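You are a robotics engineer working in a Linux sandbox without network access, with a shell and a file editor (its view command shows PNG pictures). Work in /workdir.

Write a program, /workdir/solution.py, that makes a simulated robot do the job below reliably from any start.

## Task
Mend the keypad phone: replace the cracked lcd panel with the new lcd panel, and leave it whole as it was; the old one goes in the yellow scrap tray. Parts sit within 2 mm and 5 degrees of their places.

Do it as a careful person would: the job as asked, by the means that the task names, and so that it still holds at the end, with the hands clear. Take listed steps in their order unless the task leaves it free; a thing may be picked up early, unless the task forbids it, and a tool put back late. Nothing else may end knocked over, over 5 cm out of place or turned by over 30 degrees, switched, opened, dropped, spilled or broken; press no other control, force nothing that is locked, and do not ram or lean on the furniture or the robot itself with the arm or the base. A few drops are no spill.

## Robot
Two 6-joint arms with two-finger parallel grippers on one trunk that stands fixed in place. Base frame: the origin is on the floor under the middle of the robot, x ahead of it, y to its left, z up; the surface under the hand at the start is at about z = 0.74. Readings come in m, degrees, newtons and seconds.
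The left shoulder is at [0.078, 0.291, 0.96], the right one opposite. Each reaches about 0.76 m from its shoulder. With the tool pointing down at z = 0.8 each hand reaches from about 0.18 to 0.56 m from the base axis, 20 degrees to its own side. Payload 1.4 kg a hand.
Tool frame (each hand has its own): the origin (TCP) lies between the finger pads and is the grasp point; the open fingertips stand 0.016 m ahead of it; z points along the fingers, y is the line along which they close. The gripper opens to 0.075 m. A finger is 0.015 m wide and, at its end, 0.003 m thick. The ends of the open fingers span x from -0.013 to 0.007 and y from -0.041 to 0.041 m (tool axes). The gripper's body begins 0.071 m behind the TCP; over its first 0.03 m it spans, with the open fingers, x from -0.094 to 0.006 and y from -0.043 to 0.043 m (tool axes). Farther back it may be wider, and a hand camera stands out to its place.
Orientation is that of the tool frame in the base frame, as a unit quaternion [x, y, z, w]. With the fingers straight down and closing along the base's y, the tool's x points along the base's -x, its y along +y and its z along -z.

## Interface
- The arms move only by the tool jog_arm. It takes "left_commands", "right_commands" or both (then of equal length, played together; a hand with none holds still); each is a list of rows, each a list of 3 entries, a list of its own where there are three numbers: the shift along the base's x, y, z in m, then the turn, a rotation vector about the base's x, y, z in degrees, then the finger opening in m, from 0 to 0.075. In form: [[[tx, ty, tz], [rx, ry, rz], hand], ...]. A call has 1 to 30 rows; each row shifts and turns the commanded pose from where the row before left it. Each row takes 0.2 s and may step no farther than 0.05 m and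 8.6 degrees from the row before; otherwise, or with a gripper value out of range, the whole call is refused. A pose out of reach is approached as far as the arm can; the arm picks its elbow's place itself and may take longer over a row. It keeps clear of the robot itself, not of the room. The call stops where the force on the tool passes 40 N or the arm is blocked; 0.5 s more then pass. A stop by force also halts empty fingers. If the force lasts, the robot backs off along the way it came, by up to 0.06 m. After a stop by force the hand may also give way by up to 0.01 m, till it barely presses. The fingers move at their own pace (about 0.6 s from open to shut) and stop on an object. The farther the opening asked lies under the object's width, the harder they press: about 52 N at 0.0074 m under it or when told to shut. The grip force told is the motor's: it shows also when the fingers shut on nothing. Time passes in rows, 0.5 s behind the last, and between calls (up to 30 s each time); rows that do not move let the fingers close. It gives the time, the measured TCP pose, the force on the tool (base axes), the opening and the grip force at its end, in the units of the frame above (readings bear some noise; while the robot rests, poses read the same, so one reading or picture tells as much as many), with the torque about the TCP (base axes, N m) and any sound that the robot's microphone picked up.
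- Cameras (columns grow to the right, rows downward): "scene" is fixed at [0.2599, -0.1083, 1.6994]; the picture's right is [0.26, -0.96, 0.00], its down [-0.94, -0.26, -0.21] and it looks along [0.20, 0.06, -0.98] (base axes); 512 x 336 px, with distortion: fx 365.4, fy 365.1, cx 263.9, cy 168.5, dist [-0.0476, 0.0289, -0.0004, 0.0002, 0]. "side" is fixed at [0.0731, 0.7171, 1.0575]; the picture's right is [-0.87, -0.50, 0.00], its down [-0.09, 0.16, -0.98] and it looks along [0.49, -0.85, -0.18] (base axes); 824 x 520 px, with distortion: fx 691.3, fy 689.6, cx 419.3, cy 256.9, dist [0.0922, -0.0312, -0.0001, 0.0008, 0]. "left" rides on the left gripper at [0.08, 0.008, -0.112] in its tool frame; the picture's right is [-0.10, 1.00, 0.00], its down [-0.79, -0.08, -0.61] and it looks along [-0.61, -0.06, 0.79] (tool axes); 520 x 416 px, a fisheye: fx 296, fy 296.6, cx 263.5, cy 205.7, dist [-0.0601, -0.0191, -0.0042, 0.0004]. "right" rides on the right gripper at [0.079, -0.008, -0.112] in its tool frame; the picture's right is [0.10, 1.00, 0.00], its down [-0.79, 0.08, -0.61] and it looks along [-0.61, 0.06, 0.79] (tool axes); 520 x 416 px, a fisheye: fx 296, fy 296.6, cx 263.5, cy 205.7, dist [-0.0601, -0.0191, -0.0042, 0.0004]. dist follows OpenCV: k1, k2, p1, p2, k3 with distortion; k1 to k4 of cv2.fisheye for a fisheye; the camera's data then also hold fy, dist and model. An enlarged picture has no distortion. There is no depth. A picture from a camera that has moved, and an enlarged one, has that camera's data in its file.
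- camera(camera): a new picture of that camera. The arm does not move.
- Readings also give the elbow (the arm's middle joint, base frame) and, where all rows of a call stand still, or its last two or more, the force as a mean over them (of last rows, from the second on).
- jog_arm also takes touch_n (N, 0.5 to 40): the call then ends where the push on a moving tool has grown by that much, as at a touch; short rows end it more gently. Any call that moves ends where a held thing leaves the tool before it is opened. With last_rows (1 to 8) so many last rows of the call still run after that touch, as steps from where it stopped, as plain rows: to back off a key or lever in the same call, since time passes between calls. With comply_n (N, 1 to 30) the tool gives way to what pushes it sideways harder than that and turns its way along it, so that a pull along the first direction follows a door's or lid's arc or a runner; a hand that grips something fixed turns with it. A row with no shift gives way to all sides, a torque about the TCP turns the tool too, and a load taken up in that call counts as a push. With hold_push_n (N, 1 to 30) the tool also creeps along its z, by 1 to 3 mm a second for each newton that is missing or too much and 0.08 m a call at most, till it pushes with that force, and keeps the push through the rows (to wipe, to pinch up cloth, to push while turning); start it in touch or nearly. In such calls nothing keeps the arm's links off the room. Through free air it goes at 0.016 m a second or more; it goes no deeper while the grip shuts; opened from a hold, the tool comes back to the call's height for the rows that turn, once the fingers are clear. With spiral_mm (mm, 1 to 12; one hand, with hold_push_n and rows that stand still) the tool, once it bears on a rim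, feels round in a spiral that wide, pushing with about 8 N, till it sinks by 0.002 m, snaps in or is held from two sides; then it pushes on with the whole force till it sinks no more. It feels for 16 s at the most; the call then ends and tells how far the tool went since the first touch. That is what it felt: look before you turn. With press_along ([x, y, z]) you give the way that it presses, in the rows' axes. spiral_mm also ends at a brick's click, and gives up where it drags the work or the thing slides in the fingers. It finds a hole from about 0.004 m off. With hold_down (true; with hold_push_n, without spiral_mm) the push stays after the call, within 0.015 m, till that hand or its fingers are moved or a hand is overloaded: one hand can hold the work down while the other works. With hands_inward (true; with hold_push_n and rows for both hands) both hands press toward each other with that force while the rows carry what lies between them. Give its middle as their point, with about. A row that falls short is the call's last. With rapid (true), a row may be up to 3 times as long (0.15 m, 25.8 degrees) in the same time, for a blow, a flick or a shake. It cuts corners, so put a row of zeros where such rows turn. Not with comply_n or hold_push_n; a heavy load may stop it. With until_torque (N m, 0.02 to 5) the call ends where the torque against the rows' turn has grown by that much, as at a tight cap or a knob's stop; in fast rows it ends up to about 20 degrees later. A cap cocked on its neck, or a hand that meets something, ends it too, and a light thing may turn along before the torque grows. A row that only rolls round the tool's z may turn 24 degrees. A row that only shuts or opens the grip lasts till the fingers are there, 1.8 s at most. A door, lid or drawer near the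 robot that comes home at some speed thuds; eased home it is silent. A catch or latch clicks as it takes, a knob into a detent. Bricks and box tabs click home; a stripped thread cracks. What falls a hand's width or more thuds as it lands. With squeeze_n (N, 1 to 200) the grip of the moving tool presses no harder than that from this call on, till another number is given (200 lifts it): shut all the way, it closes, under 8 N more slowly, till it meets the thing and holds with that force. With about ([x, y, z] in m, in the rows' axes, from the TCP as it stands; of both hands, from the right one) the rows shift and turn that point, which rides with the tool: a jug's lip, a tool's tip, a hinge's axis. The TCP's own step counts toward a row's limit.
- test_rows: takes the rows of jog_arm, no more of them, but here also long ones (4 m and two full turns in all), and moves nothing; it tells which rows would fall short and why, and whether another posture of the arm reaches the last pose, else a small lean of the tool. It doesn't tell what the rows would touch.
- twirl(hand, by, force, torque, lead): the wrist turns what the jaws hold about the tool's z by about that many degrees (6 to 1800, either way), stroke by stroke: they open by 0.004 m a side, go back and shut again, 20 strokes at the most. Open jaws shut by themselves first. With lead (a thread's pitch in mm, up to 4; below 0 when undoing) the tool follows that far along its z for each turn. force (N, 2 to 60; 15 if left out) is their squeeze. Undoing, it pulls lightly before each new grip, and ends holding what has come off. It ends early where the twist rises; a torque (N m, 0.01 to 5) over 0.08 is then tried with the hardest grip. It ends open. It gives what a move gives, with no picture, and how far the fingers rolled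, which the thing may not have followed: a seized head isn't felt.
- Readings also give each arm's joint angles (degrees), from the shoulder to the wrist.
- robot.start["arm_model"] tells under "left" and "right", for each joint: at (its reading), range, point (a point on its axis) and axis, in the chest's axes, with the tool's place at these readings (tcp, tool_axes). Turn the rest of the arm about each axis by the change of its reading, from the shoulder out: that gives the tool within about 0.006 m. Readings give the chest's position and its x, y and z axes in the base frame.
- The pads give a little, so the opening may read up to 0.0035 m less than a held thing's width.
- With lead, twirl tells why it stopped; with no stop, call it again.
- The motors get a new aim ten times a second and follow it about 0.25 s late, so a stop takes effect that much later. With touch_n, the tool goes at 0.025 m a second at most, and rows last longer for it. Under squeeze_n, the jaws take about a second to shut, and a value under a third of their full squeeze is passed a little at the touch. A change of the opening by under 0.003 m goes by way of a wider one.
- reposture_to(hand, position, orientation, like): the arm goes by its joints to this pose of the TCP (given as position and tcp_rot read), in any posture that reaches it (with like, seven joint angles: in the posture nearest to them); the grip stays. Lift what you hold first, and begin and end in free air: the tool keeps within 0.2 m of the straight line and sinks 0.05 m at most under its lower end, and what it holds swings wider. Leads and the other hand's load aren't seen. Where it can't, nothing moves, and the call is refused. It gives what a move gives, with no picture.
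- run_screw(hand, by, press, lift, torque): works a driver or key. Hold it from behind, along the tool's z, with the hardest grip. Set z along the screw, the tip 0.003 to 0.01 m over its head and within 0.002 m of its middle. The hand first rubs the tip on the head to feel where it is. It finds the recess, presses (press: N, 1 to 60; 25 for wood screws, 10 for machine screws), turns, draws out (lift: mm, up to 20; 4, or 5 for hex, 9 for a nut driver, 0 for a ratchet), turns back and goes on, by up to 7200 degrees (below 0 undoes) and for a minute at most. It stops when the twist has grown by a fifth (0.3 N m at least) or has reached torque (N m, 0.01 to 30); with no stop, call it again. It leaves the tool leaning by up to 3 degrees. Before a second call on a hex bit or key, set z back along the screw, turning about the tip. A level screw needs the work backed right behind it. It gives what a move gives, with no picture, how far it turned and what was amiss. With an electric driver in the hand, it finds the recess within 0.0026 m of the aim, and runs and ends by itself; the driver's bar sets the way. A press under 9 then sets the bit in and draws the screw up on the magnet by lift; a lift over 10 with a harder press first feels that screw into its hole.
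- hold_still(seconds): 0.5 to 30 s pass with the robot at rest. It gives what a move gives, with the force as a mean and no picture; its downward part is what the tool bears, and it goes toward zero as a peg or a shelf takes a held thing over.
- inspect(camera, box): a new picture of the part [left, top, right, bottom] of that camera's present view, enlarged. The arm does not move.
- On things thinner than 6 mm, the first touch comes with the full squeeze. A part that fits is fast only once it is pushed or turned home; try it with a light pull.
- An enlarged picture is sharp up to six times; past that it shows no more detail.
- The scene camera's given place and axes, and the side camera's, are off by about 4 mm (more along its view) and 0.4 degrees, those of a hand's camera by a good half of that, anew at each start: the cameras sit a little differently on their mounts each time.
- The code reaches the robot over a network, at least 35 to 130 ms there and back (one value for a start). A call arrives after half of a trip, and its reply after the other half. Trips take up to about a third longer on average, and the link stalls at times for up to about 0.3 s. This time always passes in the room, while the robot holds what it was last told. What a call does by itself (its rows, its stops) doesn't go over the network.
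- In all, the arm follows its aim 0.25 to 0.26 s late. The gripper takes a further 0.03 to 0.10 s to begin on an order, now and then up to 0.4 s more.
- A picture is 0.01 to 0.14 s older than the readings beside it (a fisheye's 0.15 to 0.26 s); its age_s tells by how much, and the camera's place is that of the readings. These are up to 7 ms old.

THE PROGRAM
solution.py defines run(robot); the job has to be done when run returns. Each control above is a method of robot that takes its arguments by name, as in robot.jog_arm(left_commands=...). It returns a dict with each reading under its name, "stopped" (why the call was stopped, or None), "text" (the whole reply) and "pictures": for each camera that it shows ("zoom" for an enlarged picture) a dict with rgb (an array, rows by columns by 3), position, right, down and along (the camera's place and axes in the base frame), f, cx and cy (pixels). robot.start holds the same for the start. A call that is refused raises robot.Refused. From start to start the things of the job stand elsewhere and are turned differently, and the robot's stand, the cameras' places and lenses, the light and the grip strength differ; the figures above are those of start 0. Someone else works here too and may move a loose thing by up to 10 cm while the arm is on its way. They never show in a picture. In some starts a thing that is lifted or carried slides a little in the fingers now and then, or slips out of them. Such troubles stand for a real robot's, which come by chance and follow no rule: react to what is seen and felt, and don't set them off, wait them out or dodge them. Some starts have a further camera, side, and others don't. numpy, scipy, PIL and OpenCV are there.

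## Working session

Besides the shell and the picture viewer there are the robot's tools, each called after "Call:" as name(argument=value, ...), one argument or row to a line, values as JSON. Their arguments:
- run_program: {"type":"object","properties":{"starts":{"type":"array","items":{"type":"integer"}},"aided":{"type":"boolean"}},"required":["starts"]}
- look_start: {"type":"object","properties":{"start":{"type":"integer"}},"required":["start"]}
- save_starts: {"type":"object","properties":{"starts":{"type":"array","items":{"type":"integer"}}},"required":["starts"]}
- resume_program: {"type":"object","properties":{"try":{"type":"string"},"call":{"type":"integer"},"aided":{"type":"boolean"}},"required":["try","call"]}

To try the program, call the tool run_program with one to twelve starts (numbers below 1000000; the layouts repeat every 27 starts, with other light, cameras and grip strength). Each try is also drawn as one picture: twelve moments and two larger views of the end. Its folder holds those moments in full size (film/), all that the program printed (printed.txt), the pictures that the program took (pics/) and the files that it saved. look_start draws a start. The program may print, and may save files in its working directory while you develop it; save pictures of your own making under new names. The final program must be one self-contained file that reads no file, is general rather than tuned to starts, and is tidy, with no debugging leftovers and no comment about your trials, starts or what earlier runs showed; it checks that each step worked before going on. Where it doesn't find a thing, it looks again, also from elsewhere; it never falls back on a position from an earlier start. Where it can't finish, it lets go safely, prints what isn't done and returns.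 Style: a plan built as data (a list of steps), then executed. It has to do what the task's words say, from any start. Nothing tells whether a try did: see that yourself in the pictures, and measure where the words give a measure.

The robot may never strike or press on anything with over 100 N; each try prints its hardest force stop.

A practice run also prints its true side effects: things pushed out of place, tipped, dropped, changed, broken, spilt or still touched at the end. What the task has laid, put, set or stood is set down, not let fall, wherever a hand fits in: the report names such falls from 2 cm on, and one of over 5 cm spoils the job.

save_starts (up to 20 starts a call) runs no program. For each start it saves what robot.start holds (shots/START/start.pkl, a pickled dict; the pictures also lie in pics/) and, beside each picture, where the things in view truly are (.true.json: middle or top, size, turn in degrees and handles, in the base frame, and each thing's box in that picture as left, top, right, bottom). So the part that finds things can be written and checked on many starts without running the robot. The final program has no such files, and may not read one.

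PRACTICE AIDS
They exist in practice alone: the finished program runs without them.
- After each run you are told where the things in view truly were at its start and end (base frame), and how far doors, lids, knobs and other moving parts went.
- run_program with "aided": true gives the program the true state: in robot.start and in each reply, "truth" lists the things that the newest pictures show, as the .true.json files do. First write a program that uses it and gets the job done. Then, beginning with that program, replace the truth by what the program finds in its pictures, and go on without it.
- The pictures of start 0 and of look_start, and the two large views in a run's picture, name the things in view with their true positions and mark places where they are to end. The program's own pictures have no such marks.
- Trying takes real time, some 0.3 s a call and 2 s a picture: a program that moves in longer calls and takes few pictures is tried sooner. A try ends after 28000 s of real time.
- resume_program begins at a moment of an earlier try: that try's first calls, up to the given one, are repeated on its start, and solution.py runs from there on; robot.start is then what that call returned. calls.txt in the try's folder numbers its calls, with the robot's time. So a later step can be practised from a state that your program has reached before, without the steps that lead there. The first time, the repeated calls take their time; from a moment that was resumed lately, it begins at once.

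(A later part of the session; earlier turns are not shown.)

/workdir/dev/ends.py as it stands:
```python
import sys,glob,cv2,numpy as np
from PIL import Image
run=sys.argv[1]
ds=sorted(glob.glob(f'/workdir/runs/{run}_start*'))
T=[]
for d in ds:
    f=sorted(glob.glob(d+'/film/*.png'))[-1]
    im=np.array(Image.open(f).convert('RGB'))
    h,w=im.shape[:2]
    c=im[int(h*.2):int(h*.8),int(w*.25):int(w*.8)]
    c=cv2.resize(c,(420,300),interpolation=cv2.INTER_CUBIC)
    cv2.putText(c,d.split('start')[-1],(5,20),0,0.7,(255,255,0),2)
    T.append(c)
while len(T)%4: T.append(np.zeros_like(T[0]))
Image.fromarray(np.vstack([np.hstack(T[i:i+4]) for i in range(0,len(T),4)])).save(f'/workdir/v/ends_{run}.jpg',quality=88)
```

View /workdir/v/s122.jpg

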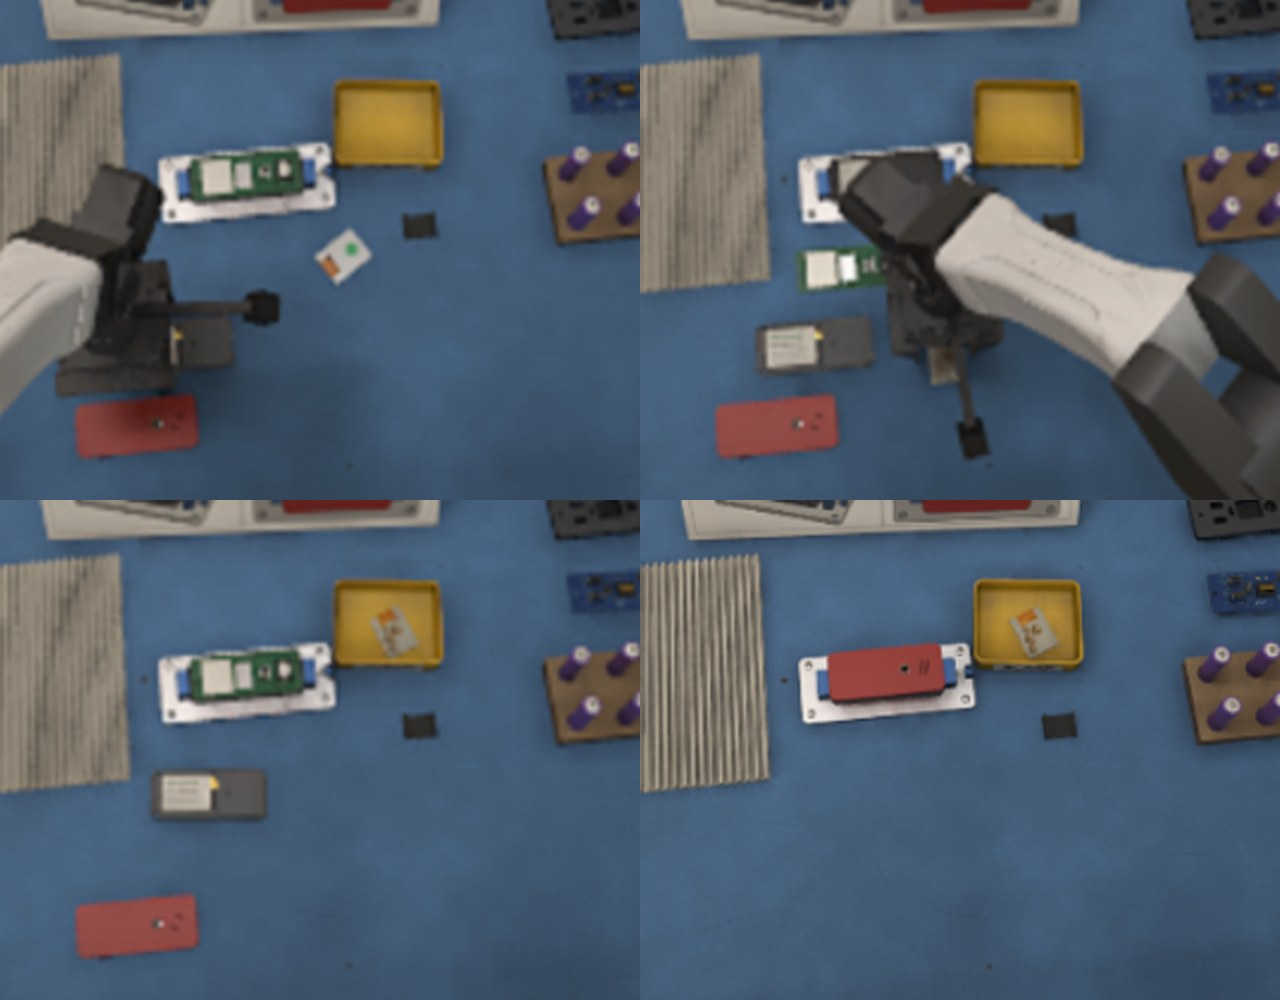

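View /workdir/v/ends_081.jpg

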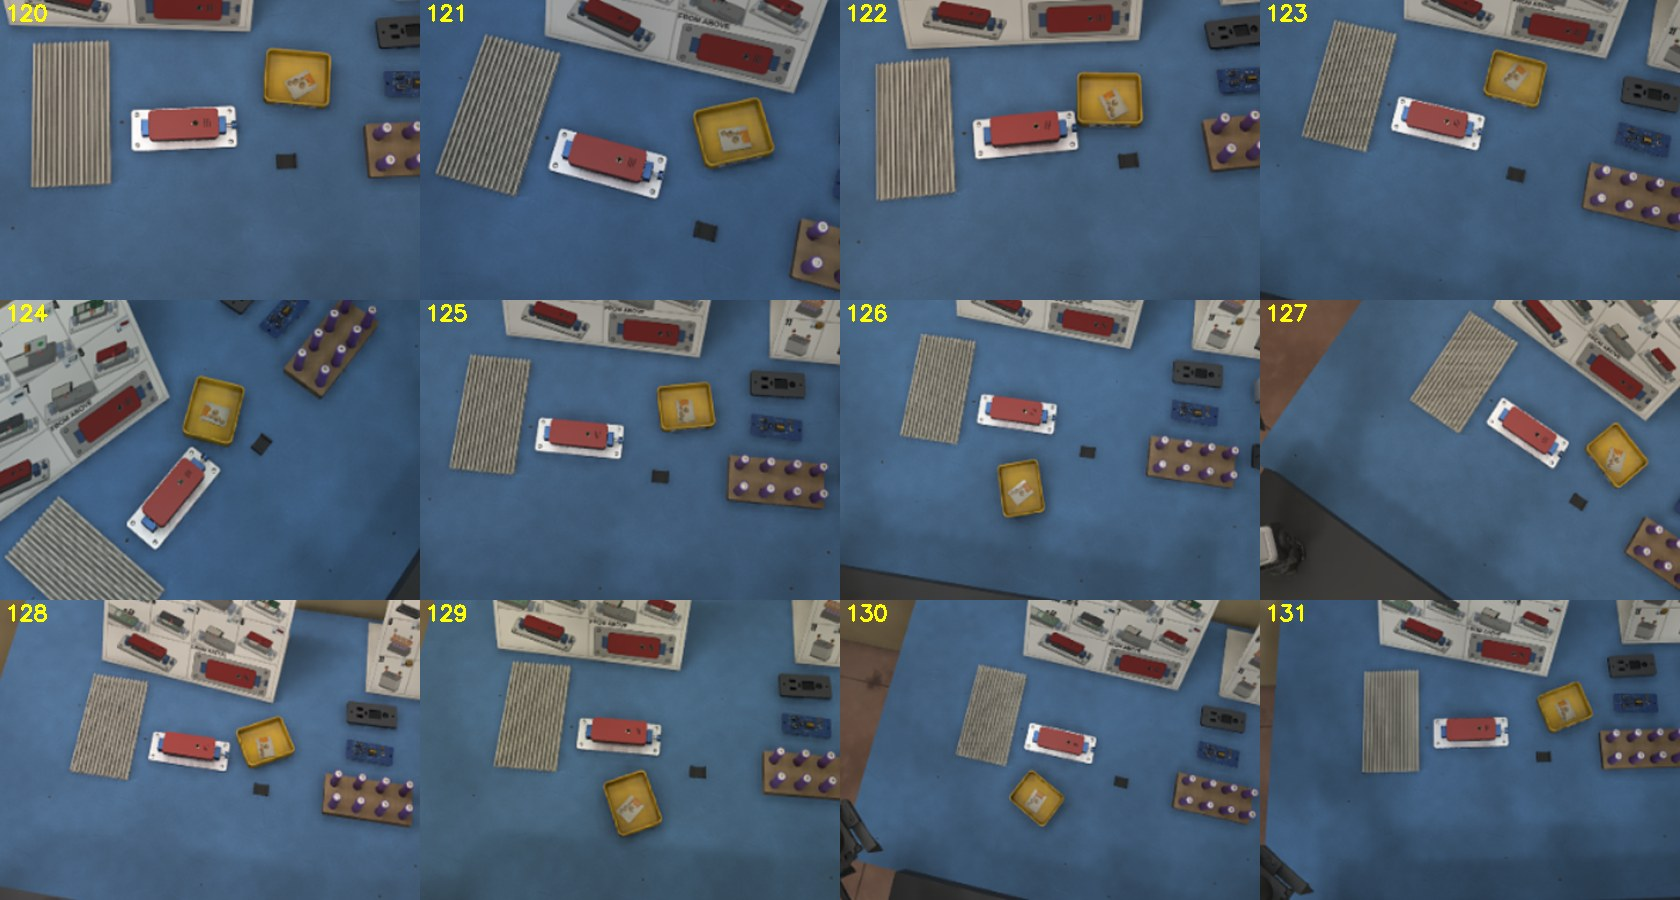

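Call:
run_program(
  starts=[132,133,134,135,136,137,138,139,140,141,142,143],
)

```text
start 132: the program ran to its end; ended at 404 s after 292 calls; force stops 0; side effects: none; picture: runs/082_start132/film.png
truly, at the start (base frame, m): new lcd panel middle [0.441, -0.026, 0.742], turned -120.0 degrees; front housing middle [0.53, 0.042, 0.768], turned -90.0 degrees; rear housing middle [0.53, 0.042, 0.772], turned -90.0 degrees; red back cover middle [0.53, 0.042, 0.777], turned -90.0 degrees; scrap tray top [0.606, -0.141, 0.744], turned -113.0 degrees; purple cell middle [0.455, -0.283, 0.772], turned 98.0 degrees; purple cell middle [0.455, -0.333, 0.772], turned 145.0 degrees; purple cell middle [0.505, -0.283, 0.772], turned -90.0 degrees; purple cell middle [0.505, -0.333, 0.772], turned -43.0 degrees; purple cell middle [0.455, -0.383, 0.772], turned -168.0 degrees; purple cell middle [0.505, -0.383, 0.772], turned 4.0 degrees; purple cell middle [0.455, -0.433, 0.772], turned -121.0 degrees; yellow scrap tray middle [0.606, -0.141, 0.752], turned -113.0 degrees; purple cell middle [0.505, -0.433, 0.772], turned 51.0 degrees; blue control board middle [0.59, -0.358, 0.755], turned -92.0 degrees; grey top plate middle [0.68, -0.358, 0.752], turned -88.0 degrees
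truly, at the end (base frame, m): new lcd panel middle [0.53, 0.018, 0.767], turned -90.0 degrees; front housing middle [0.53, 0.042, 0.768], turned -90.0 degrees; rear housing middle [0.53, 0.042, 0.772], turned -90.0 degrees; red back cover middle [0.53, 0.042, 0.777], turned -90.0 degrees; cracked lcd panel middle [0.597, -0.149, 0.746], turned -164.0 degrees; scrap tray top [0.606, -0.141, 0.744], turned -113.0 degrees; purple cell middle [0.455, -0.433, 0.772], turned -121.0 degrees; purple cell middle [0.455, -0.383, 0.772], turned -168.0 degrees; purple cell middle [0.455, -0.333, 0.772], turned 145.0 degrees; purple cell middle [0.505, -0.433, 0.772], turned 51.0 degrees; purple cell middle [0.455, -0.283, 0.772], turned 98.0 degrees; purple cell middle [0.505, -0.383, 0.772], turned 4.0 degrees; purple cell middle [0.505, -0.333, 0.772], turned -43.0 degrees; power bank base middle [0.515, -0.553, 0.794], turned -90.0 degrees; purple cell middle [0.505, -0.283, 0.772], turned -90.0 degrees
The new panel is in, the phone is shut and the cracked panel lies in the scrap tray.

start 133: the program ran to its end; ended at 474 s after 357 calls; force stops 0; side effects: none; picture: runs/082_start133/film.png
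truly, at the start (base frame, m): new lcd panel middle [0.437, -0.108, 0.742], turned -123.0 degrees; front housing middle [0.53, 0.042, 0.768], turned -90.0 degrees; rear housing middle [0.53, 0.042, 0.772], turned -90.0 degrees; red back cover middle [0.53, 0.042, 0.777], turned -90.0 degrees; scrap tray top [0.583, -0.141, 0.744], turned -76.0 degrees; purple cell middle [0.455, -0.283, 0.772], turned 98.0 degrees; purple cell middle [0.505, -0.283, 0.772], turned -90.0 degrees; purple cell middle [0.455, -0.333, 0.772], turned 145.0 degrees; purple cell middle [0.505, -0.333, 0.772], turned -43.0 degrees; purple cell middle [0.455, -0.383, 0.772], turned -168.0 degrees; yellow scrap tray middle [0.583, -0.141, 0.752], turned -76.0 degrees; purple cell middle [0.505, -0.383, 0.772], turned 4.0 degrees; purple cell middle [0.455, -0.433, 0.772], turned -121.0 degrees; purple cell middle [0.505, -0.433, 0.772], turned 51.0 degrees; blue control board middle [0.59, -0.358, 0.755], turned -92.0 degrees
truly, at the end (base frame, m): new lcd panel middle [0.53, 0.018, 0.767], turned -90.0 degrees; front housing middle [0.53, 0.042, 0.768], turned -90.0 degrees; rear housing middle [0.53, 0.042, 0.772], turned -90.0 degrees; red back cover middle [0.53, 0.042, 0.777], turned -90.0 degrees; cracked lcd panel middle [0.579, -0.144, 0.746], turned -164.0 degrees; scrap tray top [0.583, -0.141, 0.744], turned -76.0 degrees; purple cell middle [0.455, -0.433, 0.772], turned -121.0 degrees; purple cell middle [0.455, -0.383, 0.772], turned -168.0 degrees; purple cell middle [0.455, -0.333, 0.772], turned 145.0 degrees; purple cell middle [0.505, -0.433, 0.772], turned 51.0 degrees; purple cell middle [0.455, -0.283, 0.772], turned 98.0 degrees; purple cell middle [0.505, -0.383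, 0.772], turned 4.0 degrees; purple cell middle [0.505, -0.333, 0.772], turned -43.0 degrees; power bank base middle [0.515, -0.553, 0.794], turned -90.0 degrees; purple cell middle [0.505, -0.283, 0.772], turned -90.0 degrees
The new panel is in, the phone is shut and the cracked panel lies in the scrap tray.

start 134: the program ran to its end; ended at 449 s after 313 calls; force stops 0; side effects: none; picture: runs/082_start134/film.png
truly, at the start (base frame, m): new lcd panel middle [0.503, -0.207, 0.742], turned -66.0 degrees; front housing middle [0.53, 0.042, 0.768], turned -90.0 degrees; rear housing middle [0.53, 0.042, 0.772], turned -90.0 degrees; red back cover middle [0.53, 0.042, 0.777], turned -90.0 degrees; scrap tray top [0.614, -0.092, 0.744], turned -94.0 degrees; purple cell middle [0.455, -0.283, 0.772], turned 98.0 degrees; purple cell middle [0.505, -0.283, 0.772], turned -90.0 degrees; purple cell middle [0.455, -0.333, 0.772], turned 145.0 degrees; purple cell middle [0.505, -0.333, 0.772], turned -43.0 degrees; purple cell middle [0.455, -0.383, 0.772], turned -168.0 degrees; yellow scrap tray middle [0.614, -0.092, 0.752], turned -94.0 degrees; purple cell middle [0.505, -0.383, 0.772], turned 4.0 degrees; purple cell middle [0.455, -0.433, 0.772], turned -121.0 degrees; purple cell middle [0.505, -0.433, 0.772], turned 51.0 degrees; blue control board middle [0.59, -0.358, 0.755], turned -92.0 degrees
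truly, at the end (base frame, m): new lcd panel middle [0.53, 0.018, 0.767], turned -90.0 degrees; front housing middle [0.53, 0.042, 0.768], turned -90.0 degrees; rear housing middle [0.53, 0.042, 0.772], turned -90.0 degrees; red back cover middle [0.53, 0.042, 0.777], turned -90.0 degrees; cracked lcd panel middle [0.607, -0.1, 0.746], turned -159.0 degrees; scrap tray top [0.614, -0.092, 0.744], turned -94.0 degrees; purple cell middle [0.455, -0.433, 0.772], turned -121.0 degrees; purple cell middle [0.455, -0.383, 0.772], turned -168.0 degrees; purple cell middle [0.455, -0.333, 0.772], turned 145.0 degrees; purple cell middle [0.505, -0.433, 0.772], turned 51.0 degrees; purple cell middle [0.455, -0.283, 0.772], turned 98.0 degrees; purple cell middle [0.505, -0.383, 0.772], turned 4.0 degrees; purple cell middle [0.505, -0.333, 0.772], turned -43.0 degrees; power bank base middle [0.515, -0.553, 0.794], turned -90.0 degrees; purple cell middle [0.505, -0.283, 0.772], turned -90.0 degrees
fit the new panel: the new panel is not where it was
The new panel is in, the phone is shut and the cracked panel lies in the scrap tray.

start 135: the program ran to its end; ended at 399 s after 290 calls; force stops 0; side effects: none; picture: runs/082_start135/film.png
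truly, at the start (base frame, m): new lcd panel middle [0.549, -0.059, 0.742], turned -57.0 degrees; front housing middle [0.53, 0.092, 0.768], turned -90.0 degrees; rear housing middle [0.53, 0.092, 0.772], turned -90.0 degrees; red back cover middle [0.53, 0.092, 0.777], turned -90.0 degrees; scrap tray top [0.396, 0.026, 0.744], turned 2.0 degrees; yellow scrap tray middle [0.396, 0.026, 0.752], turned 2.0 degrees; purple cell middle [0.455, -0.233, 0.772], turned 98.0 degrees; purple cell middle [0.455, -0.283, 0.772], turned 145.0 degrees; purple cell middle [0.505, -0.233, 0.772], turned -90.0 degrees; purple cell middle [0.505, -0.283, 0.772], turned -43.0 degrees; purple cell middle [0.455, -0.333, 0.772], turned -168.0 degrees; purple cell middle [0.505, -0.333, 0.772], turned 4.0 degrees; purple cell middle [0.455, -0.383, 0.772], turned -121.0 degrees
truly, at the end (base frame, m): new lcd panel middle [0.53, 0.068, 0.767], turned -90.0 degrees; front housing middle [0.53, 0.092, 0.768], turned -90.0 degrees; rear housing middle [0.53, 0.092, 0.772], turned -90.0 degrees; red back cover middle [0.53, 0.092, 0.777], turned -90.0 degrees; cracked lcd panel middle [0.386, 0.031, 0.746], turned 141.0 degrees; scrap tray top [0.395, 0.025, 0.744], turned 2.0 degrees; purple cell middle [0.455, -0.383, 0.772], turned -121.0 degrees; purple cell middle [0.455, -0.333, 0.772], turned -168.0 degrees; purple cell middle [0.455, -0.283, 0.772], turned 145.0 degrees; purple cell middle [0.505, -0.383, 0.772], turned 51.0 degrees; power bank base middle [0.515, -0.503, 0.794], turned -90.0 degrees; purple cell middle [0.505, -0.333, 0.772], turned 4.0 degrees; purple cell middle [0.455, -0.233, 0.772], turned 98.0 degrees; purple cell middle [0.505, -0.283, 0.772],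 turned -43.0 degrees; purple cell middle [0.505, -0.233, 0.772], turned -90.0 degrees
The new panel is in, the phone is shut and the cracked panel lies in the scrap tray.

start 136: the program ran to its end; ended at 394 s after 277 calls; force stops 0; side effects: none; picture: runs/082_start136/film.png
truly, at the start (base frame, m): new lcd panel middle [0.468, -0.131, 0.75], turned -103.0 degrees; front housing middle [0.53, 0.042, 0.768], turned -90.0 degrees; rear housing middle [0.53, 0.042, 0.772], turned -90.0 degrees; red back cover middle [0.53, 0.042, 0.777], turned -90.0 degrees; scrap tray top [0.592, -0.108, 0.744], turned 59.0 degrees; purple cell middle [0.455, -0.283, 0.772], turned 98.0 degrees; purple cell middle [0.505, -0.283, 0.772], turned -90.0 degrees; purple cell middle [0.455, -0.333, 0.772], turned 145.0 degrees; purple cell middle [0.505, -0.333, 0.772], turned -43.0 degrees; purple cell middle [0.455, -0.383, 0.772], turned -168.0 degrees; yellow scrap tray middle [0.592, -0.108, 0.752], turned 59.0 degrees; purple cell middle [0.505, -0.383, 0.772], turned 4.0 degrees; purple cell middle [0.455, -0.433, 0.772], turned -121.0 degrees; purple cell middle [0.505, -0.433, 0.772], turned 51.0 degrees; blue control board middle [0.59, -0.358, 0.755], turned -92.0 degrees
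truly, at the end (base frame, m): new lcd panel middle [0.53, 0.018, 0.767], turned -90.0 degrees; front housing middle [0.53, 0.042, 0.768], turned -90.0 degrees; rear housing middle [0.53, 0.042, 0.772], turned -90.0 degrees; red back cover middle [0.53, 0.042, 0.777], turned -90.0 degrees; cracked lcd panel middle [0.59, -0.113, 0.746], turned -161.0 degrees; scrap tray top [0.592, -0.108, 0.744], turned 59.0 degrees; purple cell middle [0.455, -0.433, 0.772], turned -121.0 degrees; purple cell middle [0.455, -0.383, 0.772], turned -168.0 degrees; purple cell middle [0.455, -0.333, 0.772], turned 145.0 degrees; purple cell middle [0.505, -0.433, 0.772], turned 51.0 degrees; purple cell middle [0.455, -0.283, 0.772], turned 98.0 degrees; purple cell middle [0.505, -0.383, 0.772], turned 4.0 degrees; purple cell middle [0.505, -0.333, 0.772], turned -43.0 degrees; power bank base middle [0.515, -0.553, 0.794], turned -90.0 degrees; purple cell middle [0.505, -0.283, 0.772], turned -90.0 degrees
The new panel is in, the phone is shut and the cracked panel lies in the scrap tray.

start 137: the program ran to its end; ended at 422 s after 309 calls; force stops 0; side effects: none; picture: runs/082_start137/film.png
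truly, at the start (base frame, m): new lcd panel middle [0.456, -0.069, 0.742], turned -82.0 degrees; front housing middle [0.53, 0.142, 0.768], turned -90.0 degrees; rear housing middle [0.53, 0.142, 0.772], turned -90.0 degrees; red back cover middle [0.53, 0.142, 0.777], turned -90.0 degrees; scrap tray top [0.584, -0.059, 0.744], turned -77.0 degrees; purple cell middle [0.455, -0.183, 0.772], turned 98.0 degrees; purple cell middle [0.455, -0.233, 0.772], turned 145.0 degrees; purple cell middle [0.505, -0.183, 0.772], turned -90.0 degrees; purple cell middle [0.505, -0.233, 0.772], turned -43.0 degrees; purple cell middle [0.455, -0.283, 0.772], turned -168.0 degrees; yellow scrap tray middle [0.584, -0.059, 0.752], turned -77.0 degrees; purple cell middle [0.505, -0.283, 0.772], turned 4.0 degrees; purple cell middle [0.455, -0.333, 0.772], turned -121.0 degrees; purple cell middle [0.505, -0.333, 0.772], turned 51.0 degrees; blue control board middle [0.59, -0.258, 0.755], turned -92.0 degrees
truly, at the end (base frame, m): new lcd panel middle [0.53, 0.118, 0.767], turned -90.0 degrees; front housing middle [0.53, 0.142, 0.768], turned -90.0 degrees; rear housing middle [0.53, 0.142, 0.772], turned -90.0 degrees; red back cover middle [0.53, 0.142, 0.777], turned -90.0 degrees; cracked lcd panel middle [0.58, -0.065, 0.746], turned -155.0 degrees; scrap tray top [0.584, -0.059, 0.744], turned -77.0 degrees; purple cell middle [0.455, -0.333, 0.772], turned -121.0 degrees; purple cell middle [0.455, -0.283, 0.772], turned -168.0 degrees; power bank base middle [0.515, -0.453, 0.794], turned -90.0 degrees; purple cell middle [0.505, -0.333, 0.772], turned 51.0 degrees; purple cell middle [0.455, -0.233, 0.772], turned 145.0 degrees; purple cell middle [0.505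, -0.283, 0.772], turned 4.0 degrees; purple cell middle [0.455, -0.183, 0.772], turned 98.0 degrees; purple cell middle [0.505, -0.233, 0.772], turned -43.0 degrees
The new panel is in, the phone is shut and the cracked panel lies in the scrap tray.

start 138: the program ran to its end; ended at 501 s after 367 calls; force stops 0; side effects: none; picture: runs/082_start138/film.png
truly, at the start (base frame, m): new lcd panel middle [0.536, -0.062, 0.742], turned -72.0 degrees; front housing middle [0.53, 0.092, 0.768], turned -90.0 degrees; rear housing middle [0.53, 0.092, 0.772], turned -90.0 degrees; red back cover middle [0.53, 0.092, 0.777], turned -90.0 degrees; scrap tray top [0.661, -0.038, 0.744], turned -92.0 degrees; purple cell middle [0.455, -0.233, 0.772], turned 98.0 degrees; purple cell middle [0.505, -0.233, 0.772], turned -90.0 degrees; purple cell middle [0.455, -0.283, 0.772], turned 145.0 degrees; purple cell middle [0.505, -0.283, 0.772], turned -43.0 degrees; purple cell middle [0.455, -0.333, 0.772], turned -168.0 degrees; purple cell middle [0.505, -0.333, 0.772], turned 4.0 degrees; purple cell middle [0.455, -0.383, 0.772], turned -121.0 degrees; purple cell middle [0.505, -0.383, 0.772], turned 51.0 degrees; yellow scrap tray middle [0.661, -0.038, 0.752], turned -92.0 degrees; blue control board middle [0.59, -0.308, 0.755], turned -92.0 degrees
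truly, at the end (base frame, m): new lcd panel middle [0.53, 0.068, 0.767], turned -90.0 degrees; front housing middle [0.53, 0.092, 0.768], turned -90.0 degrees; rear housing middle [0.53, 0.092, 0.772], turned -90.0 degrees; red back cover middle [0.53, 0.092, 0.777], turned -90.0 degrees; cracked lcd panel middle [0.659, -0.042, 0.746], turned 113.0 degrees; scrap tray top [0.661, -0.038, 0.744], turned -92.0 degrees; purple cell middle [0.455, -0.383, 0.772], turned -121.0 degrees; purple cell middle [0.455, -0.333, 0.772], turned -168.0 degrees; purple cell middle [0.455, -0.283, 0.772], turned 145.0 degrees; purple cell middle [0.505, -0.383, 0.772], turned 51.0 degrees; power bank base middle [0.515, -0.503, 0.794], turned -90.0 degrees; purple cell middle [0.505, -0.333, 0.772], turned 4.0 degrees; purple cell middle [0.455, -0.233, 0.772], turned 98.0 degrees; purple cell middle [0.505, -0.283, 0.772], turned -43.0 degrees; purple cell middle [0.505, -0.233, 0.772], turned -90.0 degrees
take off the cover: the left arm was stopped: stopped in row 13 (left hand): the held thing left the tool; the commanded pose is now the measured one
The new panel is in, the phone is shut and the cracked panel lies in the scrap tray.

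start 139: the program ran to its end; ended at 578 s after 414 calls; force stops 0; side effects: none; picture: runs/082_start139/film.png
truly, at the start (base frame, m): new lcd panel middle [0.48, -0.13, 0.742], turned -124.0 degrees; front housing middle [0.53, 0.092, 0.768], turned -90.0 degrees; rear housing middle [0.53, 0.092, 0.772], turned -90.0 degrees; red back cover middle [0.53, 0.092, 0.777], turned -90.0 degrees; scrap tray top [0.606, -0.06, 0.744], turned -74.0 degrees; purple cell middle [0.455, -0.233, 0.772], turned 98.0 degrees; purple cell middle [0.455, -0.283, 0.772], turned 145.0 degrees; purple cell middle [0.505, -0.233, 0.772], turned -90.0 degrees; purple cell middle [0.505, -0.283, 0.772], turned -43.0 degrees; purple cell middle [0.455, -0.333, 0.772], turned -168.0 degrees; purple cell middle [0.505, -0.333, 0.772], turned 4.0 degrees; purple cell middle [0.455, -0.383, 0.772], turned -121.0 degrees; yellow scrap tray middle [0.606, -0.06, 0.752], turned -74.0 degrees; purple cell middle [0.505, -0.383, 0.772], turned 51.0 degrees; blue control board middle [0.59, -0.308, 0.755], turned -92.0 degrees
truly, at the end (base frame, m): new lcd panel middle [0.53, 0.069, 0.767], turned -90.0 degrees; front housing middle [0.53, 0.092, 0.768], turned -90.0 degrees; rear housing middle [0.53, 0.092, 0.772], turned -90.0 degrees; red back cover middle [0.53, 0.092, 0.777], turned -90.0 degrees; cracked lcd panel middle [0.603, -0.065, 0.746], turned -158.0 degrees; scrap tray top [0.606, -0.06, 0.744], turned -74.0 degrees; purple cell middle [0.455, -0.383, 0.772], turned -121.0 degrees; purple cell middle [0.455, -0.333, 0.772], turned -168.0 degrees; purple cell middle [0.455, -0.283, 0.772], turned 145.0 degrees; purple cell middle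 [0.505, -0.383, 0.772], turned 51.0 degrees; purple cell middle [0.505, -0.333, 0.772], turned 4.0 degrees; power bank base middle [0.515, -0.503, 0.794], turned -90.0 degrees; purple cell middle [0.455, -0.233, 0.772], turned 98.0 degrees; purple cell middle [0.505, -0.283, 0.772], turned -43.0 degrees; purple cell middle [0.505, -0.233, 0.772], turned -90.0 degrees
The new panel is in, the phone is shut and the cracked panel lies in the scrap tray.

start 140: the program ran to its end; ended at 432 s after 319 calls; force stops 0; side effects: none; picture: runs/082_start140/film.png
truly, at the start (base frame, m): new lcd panel middle [0.448, -0.032, 0.747], turned -66.0 degrees; front housing middle [0.53, 0.142, 0.768], turned -90.0 degrees; rear housing middle [0.53, 0.142, 0.772], turned -90.0 degrees; red back cover middle [0.53, 0.142, 0.777], turned -90.0 degrees; scrap tray top [0.592, -0.082, 0.744], turned -121.0 degrees; purple cell middle [0.455, -0.183, 0.772], turned 98.0 degrees; purple cell middle [0.455, -0.233, 0.772], turned 145.0 degrees; purple cell middle [0.505, -0.183, 0.772], turned -90.0 degrees; purple cell middle [0.505, -0.233, 0.772], turned -43.0 degrees; purple cell middle [0.455, -0.283, 0.772], turned -168.0 degrees; purple cell middle [0.505, -0.283, 0.772], turned 4.0 degrees; yellow scrap tray middle [0.592, -0.082, 0.752], turned -121.0 degrees; purple cell middle [0.455, -0.333, 0.772], turned -121.0 degrees; purple cell middle [0.505, -0.333, 0.772], turned 51.0 degrees; blue control board middle [0.59, -0.258, 0.755], turned -92.0 degrees
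truly, at the end (base frame, m): new lcd panel middle [0.53, 0.118, 0.767], turned -90.0 degrees; front housing middle [0.53, 0.142, 0.768], turned -90.0 degrees; rear housing middle [0.53, 0.142, 0.772], turned -90.0 degrees; red back cover middle [0.53, 0.142, 0.777], turned -90.0 degrees; cracked lcd panel middle [0.583, -0.091, 0.746], turned -158.0 degrees; scrap tray top [0.592, -0.082, 0.744], turned -121.0 degrees; purple cell middle [0.455, -0.333, 0.772], turned -121.0 degrees; purple cell middle [0.455, -0.283, 0.772], turned -168.0 degrees; power bank base middle [0.515, -0.453, 0.794], turned -90.0 degrees; purple cell middle [0.505, -0.333, 0.772], turned 51.0 degrees; purple cell middle [0.455, -0.233, 0.772], turned 145.0 degrees; purple cell middle [0.505, -0.283, 0.772], turned 4.0 degrees; purple cell middle [0.455, -0.183, 0.772], turned 98.0 degrees; purple cell middle [0.505, -0.233, 0.772], turned -43.0 degrees
The new panel is in, the phone is shut and the cracked panel lies in the scrap tray.

start 141: the program ran to its end; ended at 405 s after 283 calls; force stops 0; side effects: none; picture: runs/082_start141/film.png
truly, at the start (base frame, m): new lcd panel middle [0.605, -0.086, 0.742], turned -107.0 degrees; front housing middle [0.53, 0.143, 0.768], turned -90.0 degrees; rear housing middle [0.53, 0.143, 0.772], turned -90.0 degrees; red back cover middle [0.53, 0.143, 0.777], turned -90.0 degrees; scrap tray top [0.641, 0.025, 0.744], turned -21.0 degrees; purple cell middle [0.455, -0.183, 0.772], turned 98.0 degrees; purple cell middle [0.455, -0.233, 0.772], turned 145.0 degrees; purple cell middle [0.505, -0.182, 0.772], turned -90.0 degrees; purple cell middle [0.455, -0.282, 0.772], turned -168.0 degrees; purple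 cell middle [0.505, -0.233, 0.772], turned -43.0 degrees; purple cell middle [0.505, -0.282, 0.772], turned 4.0 degrees; purple cell middle [0.455, -0.333, 0.772], turned -121.0 degrees; purple cell middle [0.505, -0.333, 0.772], turned 51.0 degrees
truly, at the end (base frame, m): new lcd panel middle [0.53, 0.118, 0.767], turned -90.0 degrees; front housing middle [0.53, 0.143, 0.768], turned -90.0 degrees; rear housing middle [0.53, 0.143, 0.772], turned -90.0 degrees; red back cover middle [0.53, 0.143, 0.777], turned -90.0 degrees; cracked lcd panel middle [0.636, 0.027, 0.746], turned 154.0 degrees; scrap tray top [0.641, 0.025, 0.744], turned -21.0 degrees; purple cell middle [0.455, -0.333, 0.772], turned -121.0 degrees; purple cell middle [0.455, -0.282, 0.772], turned -168.0 degrees; power bank base middle [0.515, -0.453, 0.794], turned -90.0 degrees; purple cell middle [0.505, -0.333, 0.772], turned 51.0 degrees; purple cell middle [0.455, -0.233, 0.772], turned 145.0 degrees; purple cell middle [0.505, -0.282, 0.772], turned 4.0 degrees; purple cell middle [0.455, -0.183, 0.772], turned 98.0 degrees; purple cell middle [0.505, -0.233, 0.772], turned -43.0 degrees
The new panel is in, the phone is shut and the cracked panel lies in the scrap tray.

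start 142: the program ran to its end; ended at 535 s after 402 calls; force stops 0; side effects: none; picture: runs/082_start142/film.png
truly, at the start (base frame, m): new lcd panel middle [0.449, -0.165, 0.742], turned -117.0 degrees; front housing middle [0.53, 0.042, 0.768], turned -90.0 degrees; rear housing middle [0.53, 0.042, 0.772], turned -90.0 degrees; red back cover middle [0.53, 0.042, 0.777], turned -90.0 degrees; scrap tray top [0.575, -0.15, 0.744], turned -133.0 degrees; purple cell middle [0.455, -0.283, 0.772], turned 98.0 degrees; purple cell middle [0.455, -0.333, 0.772], turned 145.0 degrees; purple cell middle [0.505, -0.283, 0.772], turned -90.0 degrees; purple cell middle [0.505, -0.333, 0.772], turned -43.0 degrees; purple cell middle [0.455, -0.383, 0.772], turned -168.0 degrees; yellow scrap tray middle [0.575, -0.15, 0.752], turned -133.0 degrees; purple cell middle [0.505, -0.383, 0.772], turned 4.0 degrees; purple cell middle [0.455, -0.433, 0.772], turned -121.0 degrees; purple cell middle [0.505, -0.433, 0.772], turned 51.0 degrees; blue control board middle [0.59, -0.358, 0.755], turned -92.0 degrees
truly, at the end (base frame, m): new lcd panel middle [0.53, 0.019, 0.767], turned -90.0 degrees; front housing middle [0.53, 0.042, 0.768], turned -90.0 degrees; rear housing middle [0.53, 0.042, 0.772], turned -90.0 degrees; red back cover middle [0.53, 0.042, 0.777], turned -90.0 degrees; cracked lcd panel middle [0.575, -0.153, 0.746], turned -165.0 degrees; scrap tray top [0.575, -0.15, 0.744], turned -133.0 degrees; purple cell middle [0.455, -0.433, 0.772], turned -121.0 degrees; purple cell middle [0.455, -0.383, 0.772], turned -168.0 degrees; purple cell middle [0.455, -0.333, 0.772], turned 145.0 degrees; purple cell middle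 [0.505, -0.433, 0.772], turned 51.0 degrees; purple cell middle [0.455, -0.283, 0.772], turned 98.0 degrees; purple cell middle [0.505, -0.383, 0.772], turned 4.0 degrees; purple cell middle [0.505, -0.333, 0.772], turned -43.0 degrees; power bank base middle [0.515, -0.553, 0.794], turned -90.0 degrees; purple cell middle [0.505, -0.283, 0.772], turned -90.0 degrees
put the board back: the board is not down in its seat
The new panel is in, the phone is shut and the cracked panel lies in the scrap tray.

start 143: the program ran to its end; ended at 463 s after 319 calls; force stops 0; side effects: none; picture: runs/082_start143/film.png
truly, at the start (base frame, m): new lcd panel middle [0.422, -0.123, 0.742], turned -74.0 degrees; front housing middle [0.53, 0.042, 0.768], turned -90.0 degrees; rear housing middle [0.53, 0.042, 0.772], turned -90.0 degrees; red back cover middle [0.53, 0.042, 0.777], turned -90.0 degrees; scrap tray top [0.602, -0.131, 0.744], turned -60.0 degrees; purple cell middle [0.455, -0.283, 0.772], turned 98.0 degrees; purple cell middle [0.455, -0.333, 0.772], turned 145.0 degrees; purple cell middle [0.505, -0.283, 0.772], turned -90.0 degrees; purple cell middle [0.505, -0.333, 0.772], turned -43.0 degrees; purple cell middle [0.455, -0.383, 0.772], turned -168.0 degrees; purple cell middle [0.505, -0.383, 0.772], turned 4.0 degrees; purple cell middle [0.455, -0.433, 0.772], turned -121.0 degrees; yellow scrap tray middle [0.602, -0.131, 0.752], turned -60.0 degrees; purple cell middle [0.505, -0.433, 0.772], turned 51.0 degrees; blue control board middle [0.59, -0.358, 0.755], turned -92.0 degrees; grey top plate middle [0.68, -0.358, 0.752], turned -88.0 degrees
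truly, at the end (base frame, m): new lcd panel middle [0.53, 0.018, 0.767], turned -90.0 degrees; front housing middle [0.53, 0.042, 0.768], turned -90.0 degrees; rear housing middle [0.53, 0.042, 0.772], turned -90.0 degrees; red back cover middle [0.53, 0.042, 0.777], turned -90.0 degrees; cracked lcd panel middle [0.595, -0.131, 0.746], turned -162.0 degrees; scrap tray top [0.602, -0.131, 0.744], turned -60.0 degrees; purple cell middle [0.455, -0.433, 0.772], turned -121.0 degrees; purple cell middle [0.455, -0.383, 0.772], turned -168.0 degrees; purple cell middle [0.455, -0.333, 0.772], turned 145.0 degrees; purple cell middle [0.505, -0.433, 0.772], turned 51.0 degrees; purple cell middle [0.455, -0.283, 0.772], turned 98.0 degrees; purple cell middle [0.505, -0.383, 0.772], turned 4.0 degrees; purple cell middle [0.505, -0.333, 0.772], turned -43.0 degrees; power bank base middle [0.515, -0.553, 0.794], turned -90.0 degrees; purple cell middle [0.505, -0.283, 0.772], turned -90.0 degrees
The new panel is in, the phone is shut and the cracked panel lies in the scrap tray.
```

```bash
cd /workdir && md5sum solution.py v/final_081.py runs/082_start143/solution.py && python3 dev/ends.py 082 && grep -c . runs/08[12]_start*/printed.txt | tr '\n' ' '; echo; grep -l "Not done" runs/08[12]_start*/printed.txt; grep -c "left the tool" runs/08[12]_start*/printed.txt | grep -v ':0'; grep -nE "open\(|pickle|truth|np\.load|imread|imwrite|trace|snap\(" solution.py; ls runs/082_start142/pics | grep png | awk 'NR%6==0' | tr '\n' ' '
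```

```text
ae495d64e0d25d7a670c3f4eb48ae717  solution.py
ae495d64e0d25d7a670c3f4eb48ae717  v/final_081.py
ae495d64e0d25d7a670c3f4eb48ae717  runs/082_start143/solution.py
runs/081_start120/printed.txt:2 runs/081_start121/printed.txt:1 runs/081_start122/printed.txt:6 runs/081_start123/printed.txt:2 runs/081_start124/printed.txt:1 runs/081_start125/printed.txt:2 runs/081_start126/printed.txt:2 runs/081_start127/printed.txt:2 runs/081_start128/printed.txt:2 runs/081_start129/printed.txt:2 runs/081_start130/printed.txt:1 runs/081_start131/printed.txt:1 runs/082_start132/printed.txt:1 runs/082_start133/printed.txt:1 runs/082_start134/printed.txt:2 runs/082_start135/printed.txt:1 runs/082_start136/printed.txt:1 runs/082_start137/printed.txt:1 runs/082_start138/printed.txt:2 runs/082_start139/printed.txt:1 runs/082_start140/printed.txt:1 runs/082_start141/printed.txt:1 runs/082_start142/printed.txt:2 runs/082_start143/printed.txt:1 
runs/081_start122/printed.txt:3
runs/081_start123/printed.txt:1
runs/081_start127/printed.txt:1
runs/082_start138/printed.txt:1
005_zoom.png 011_zoom.png 026_zoom.png 055_zoom.png 085_zoom.png 114_zoom.png 125_zoom.png 157_zoom.png 177_zoom.png 197_zoom.png 222_zoom.png 240_zoom.png 257_zoom.png 273_zoom.png 295_zoom.png 319_zoom.png 337_zoom.png 354_zoom.png 373_zoom.png 390_zoom.png 412_zoom.png 430_zoom.png 
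```

View /workdir/v/ends_082.jpg

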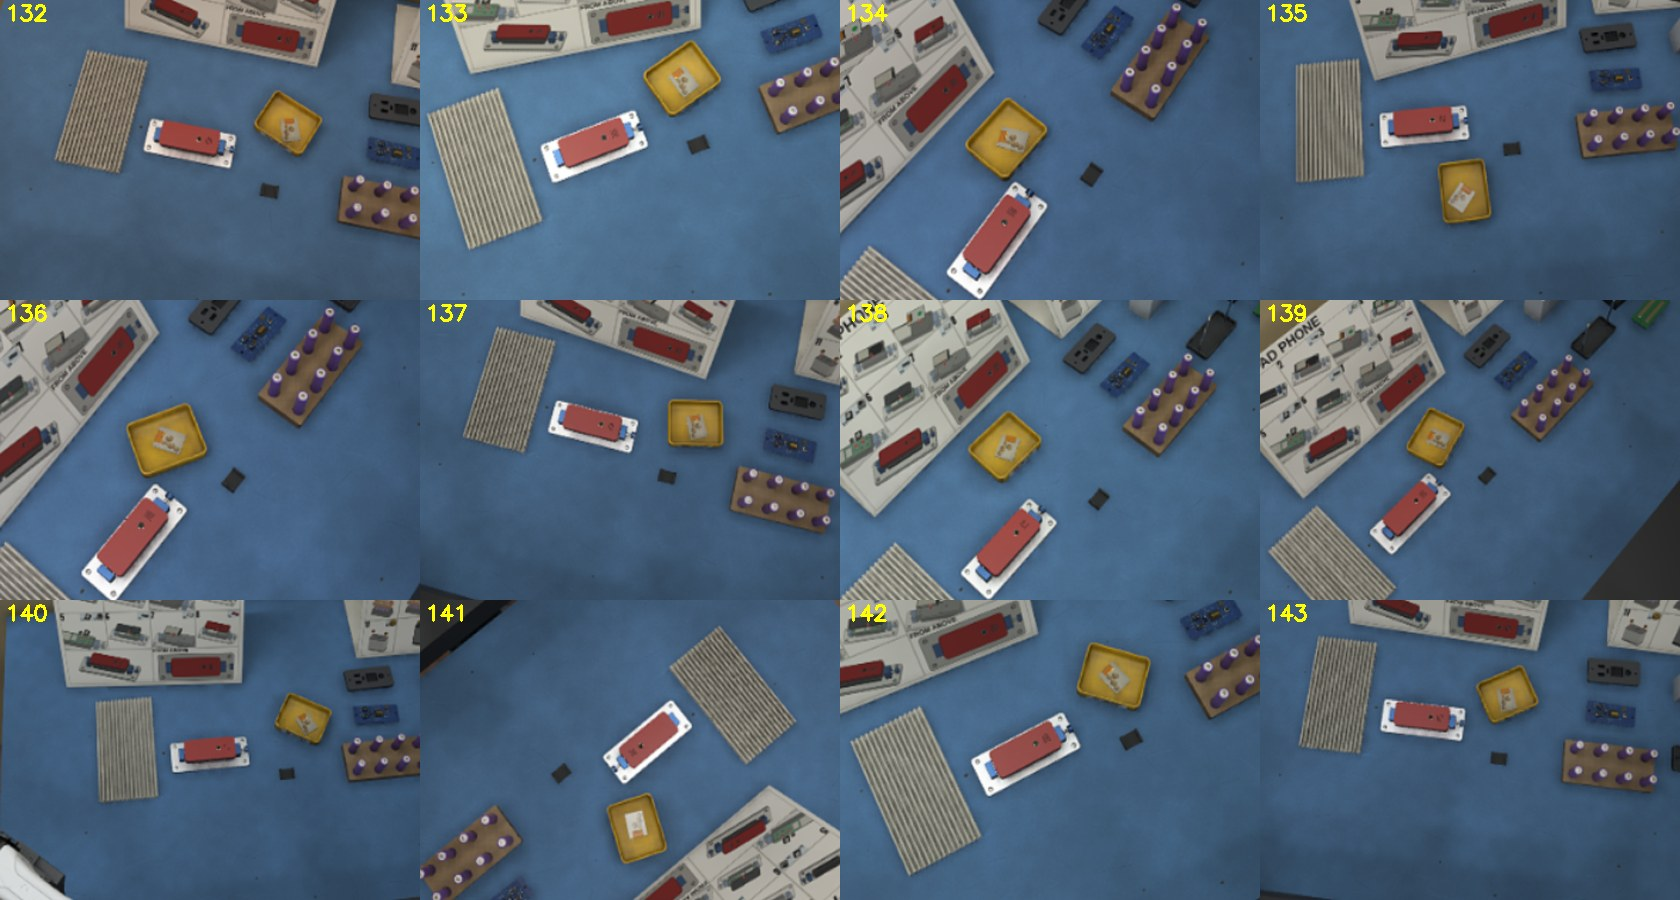

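View /workdir/runs/082_start142/film.png

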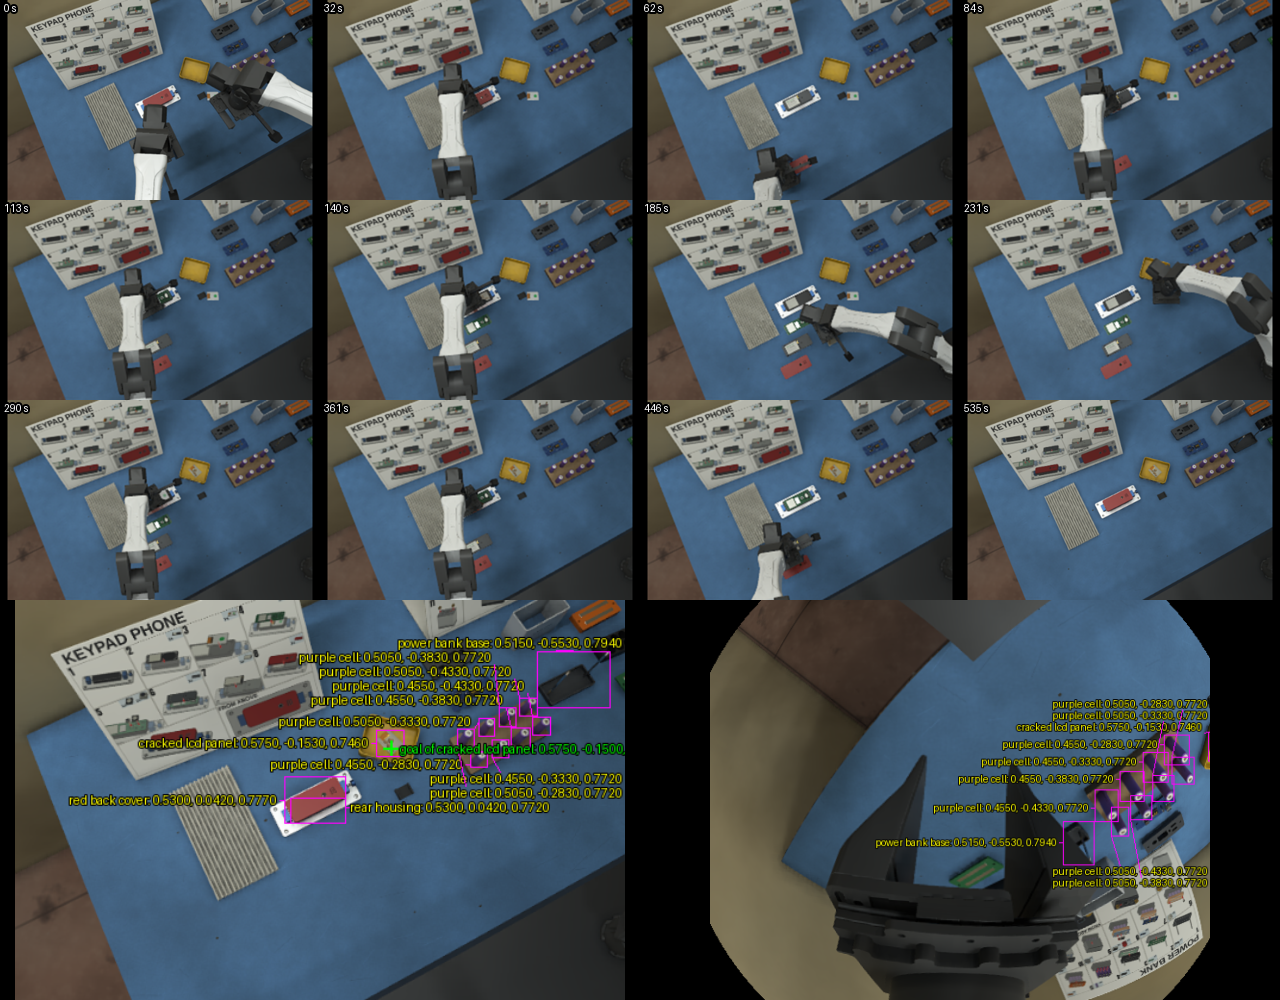

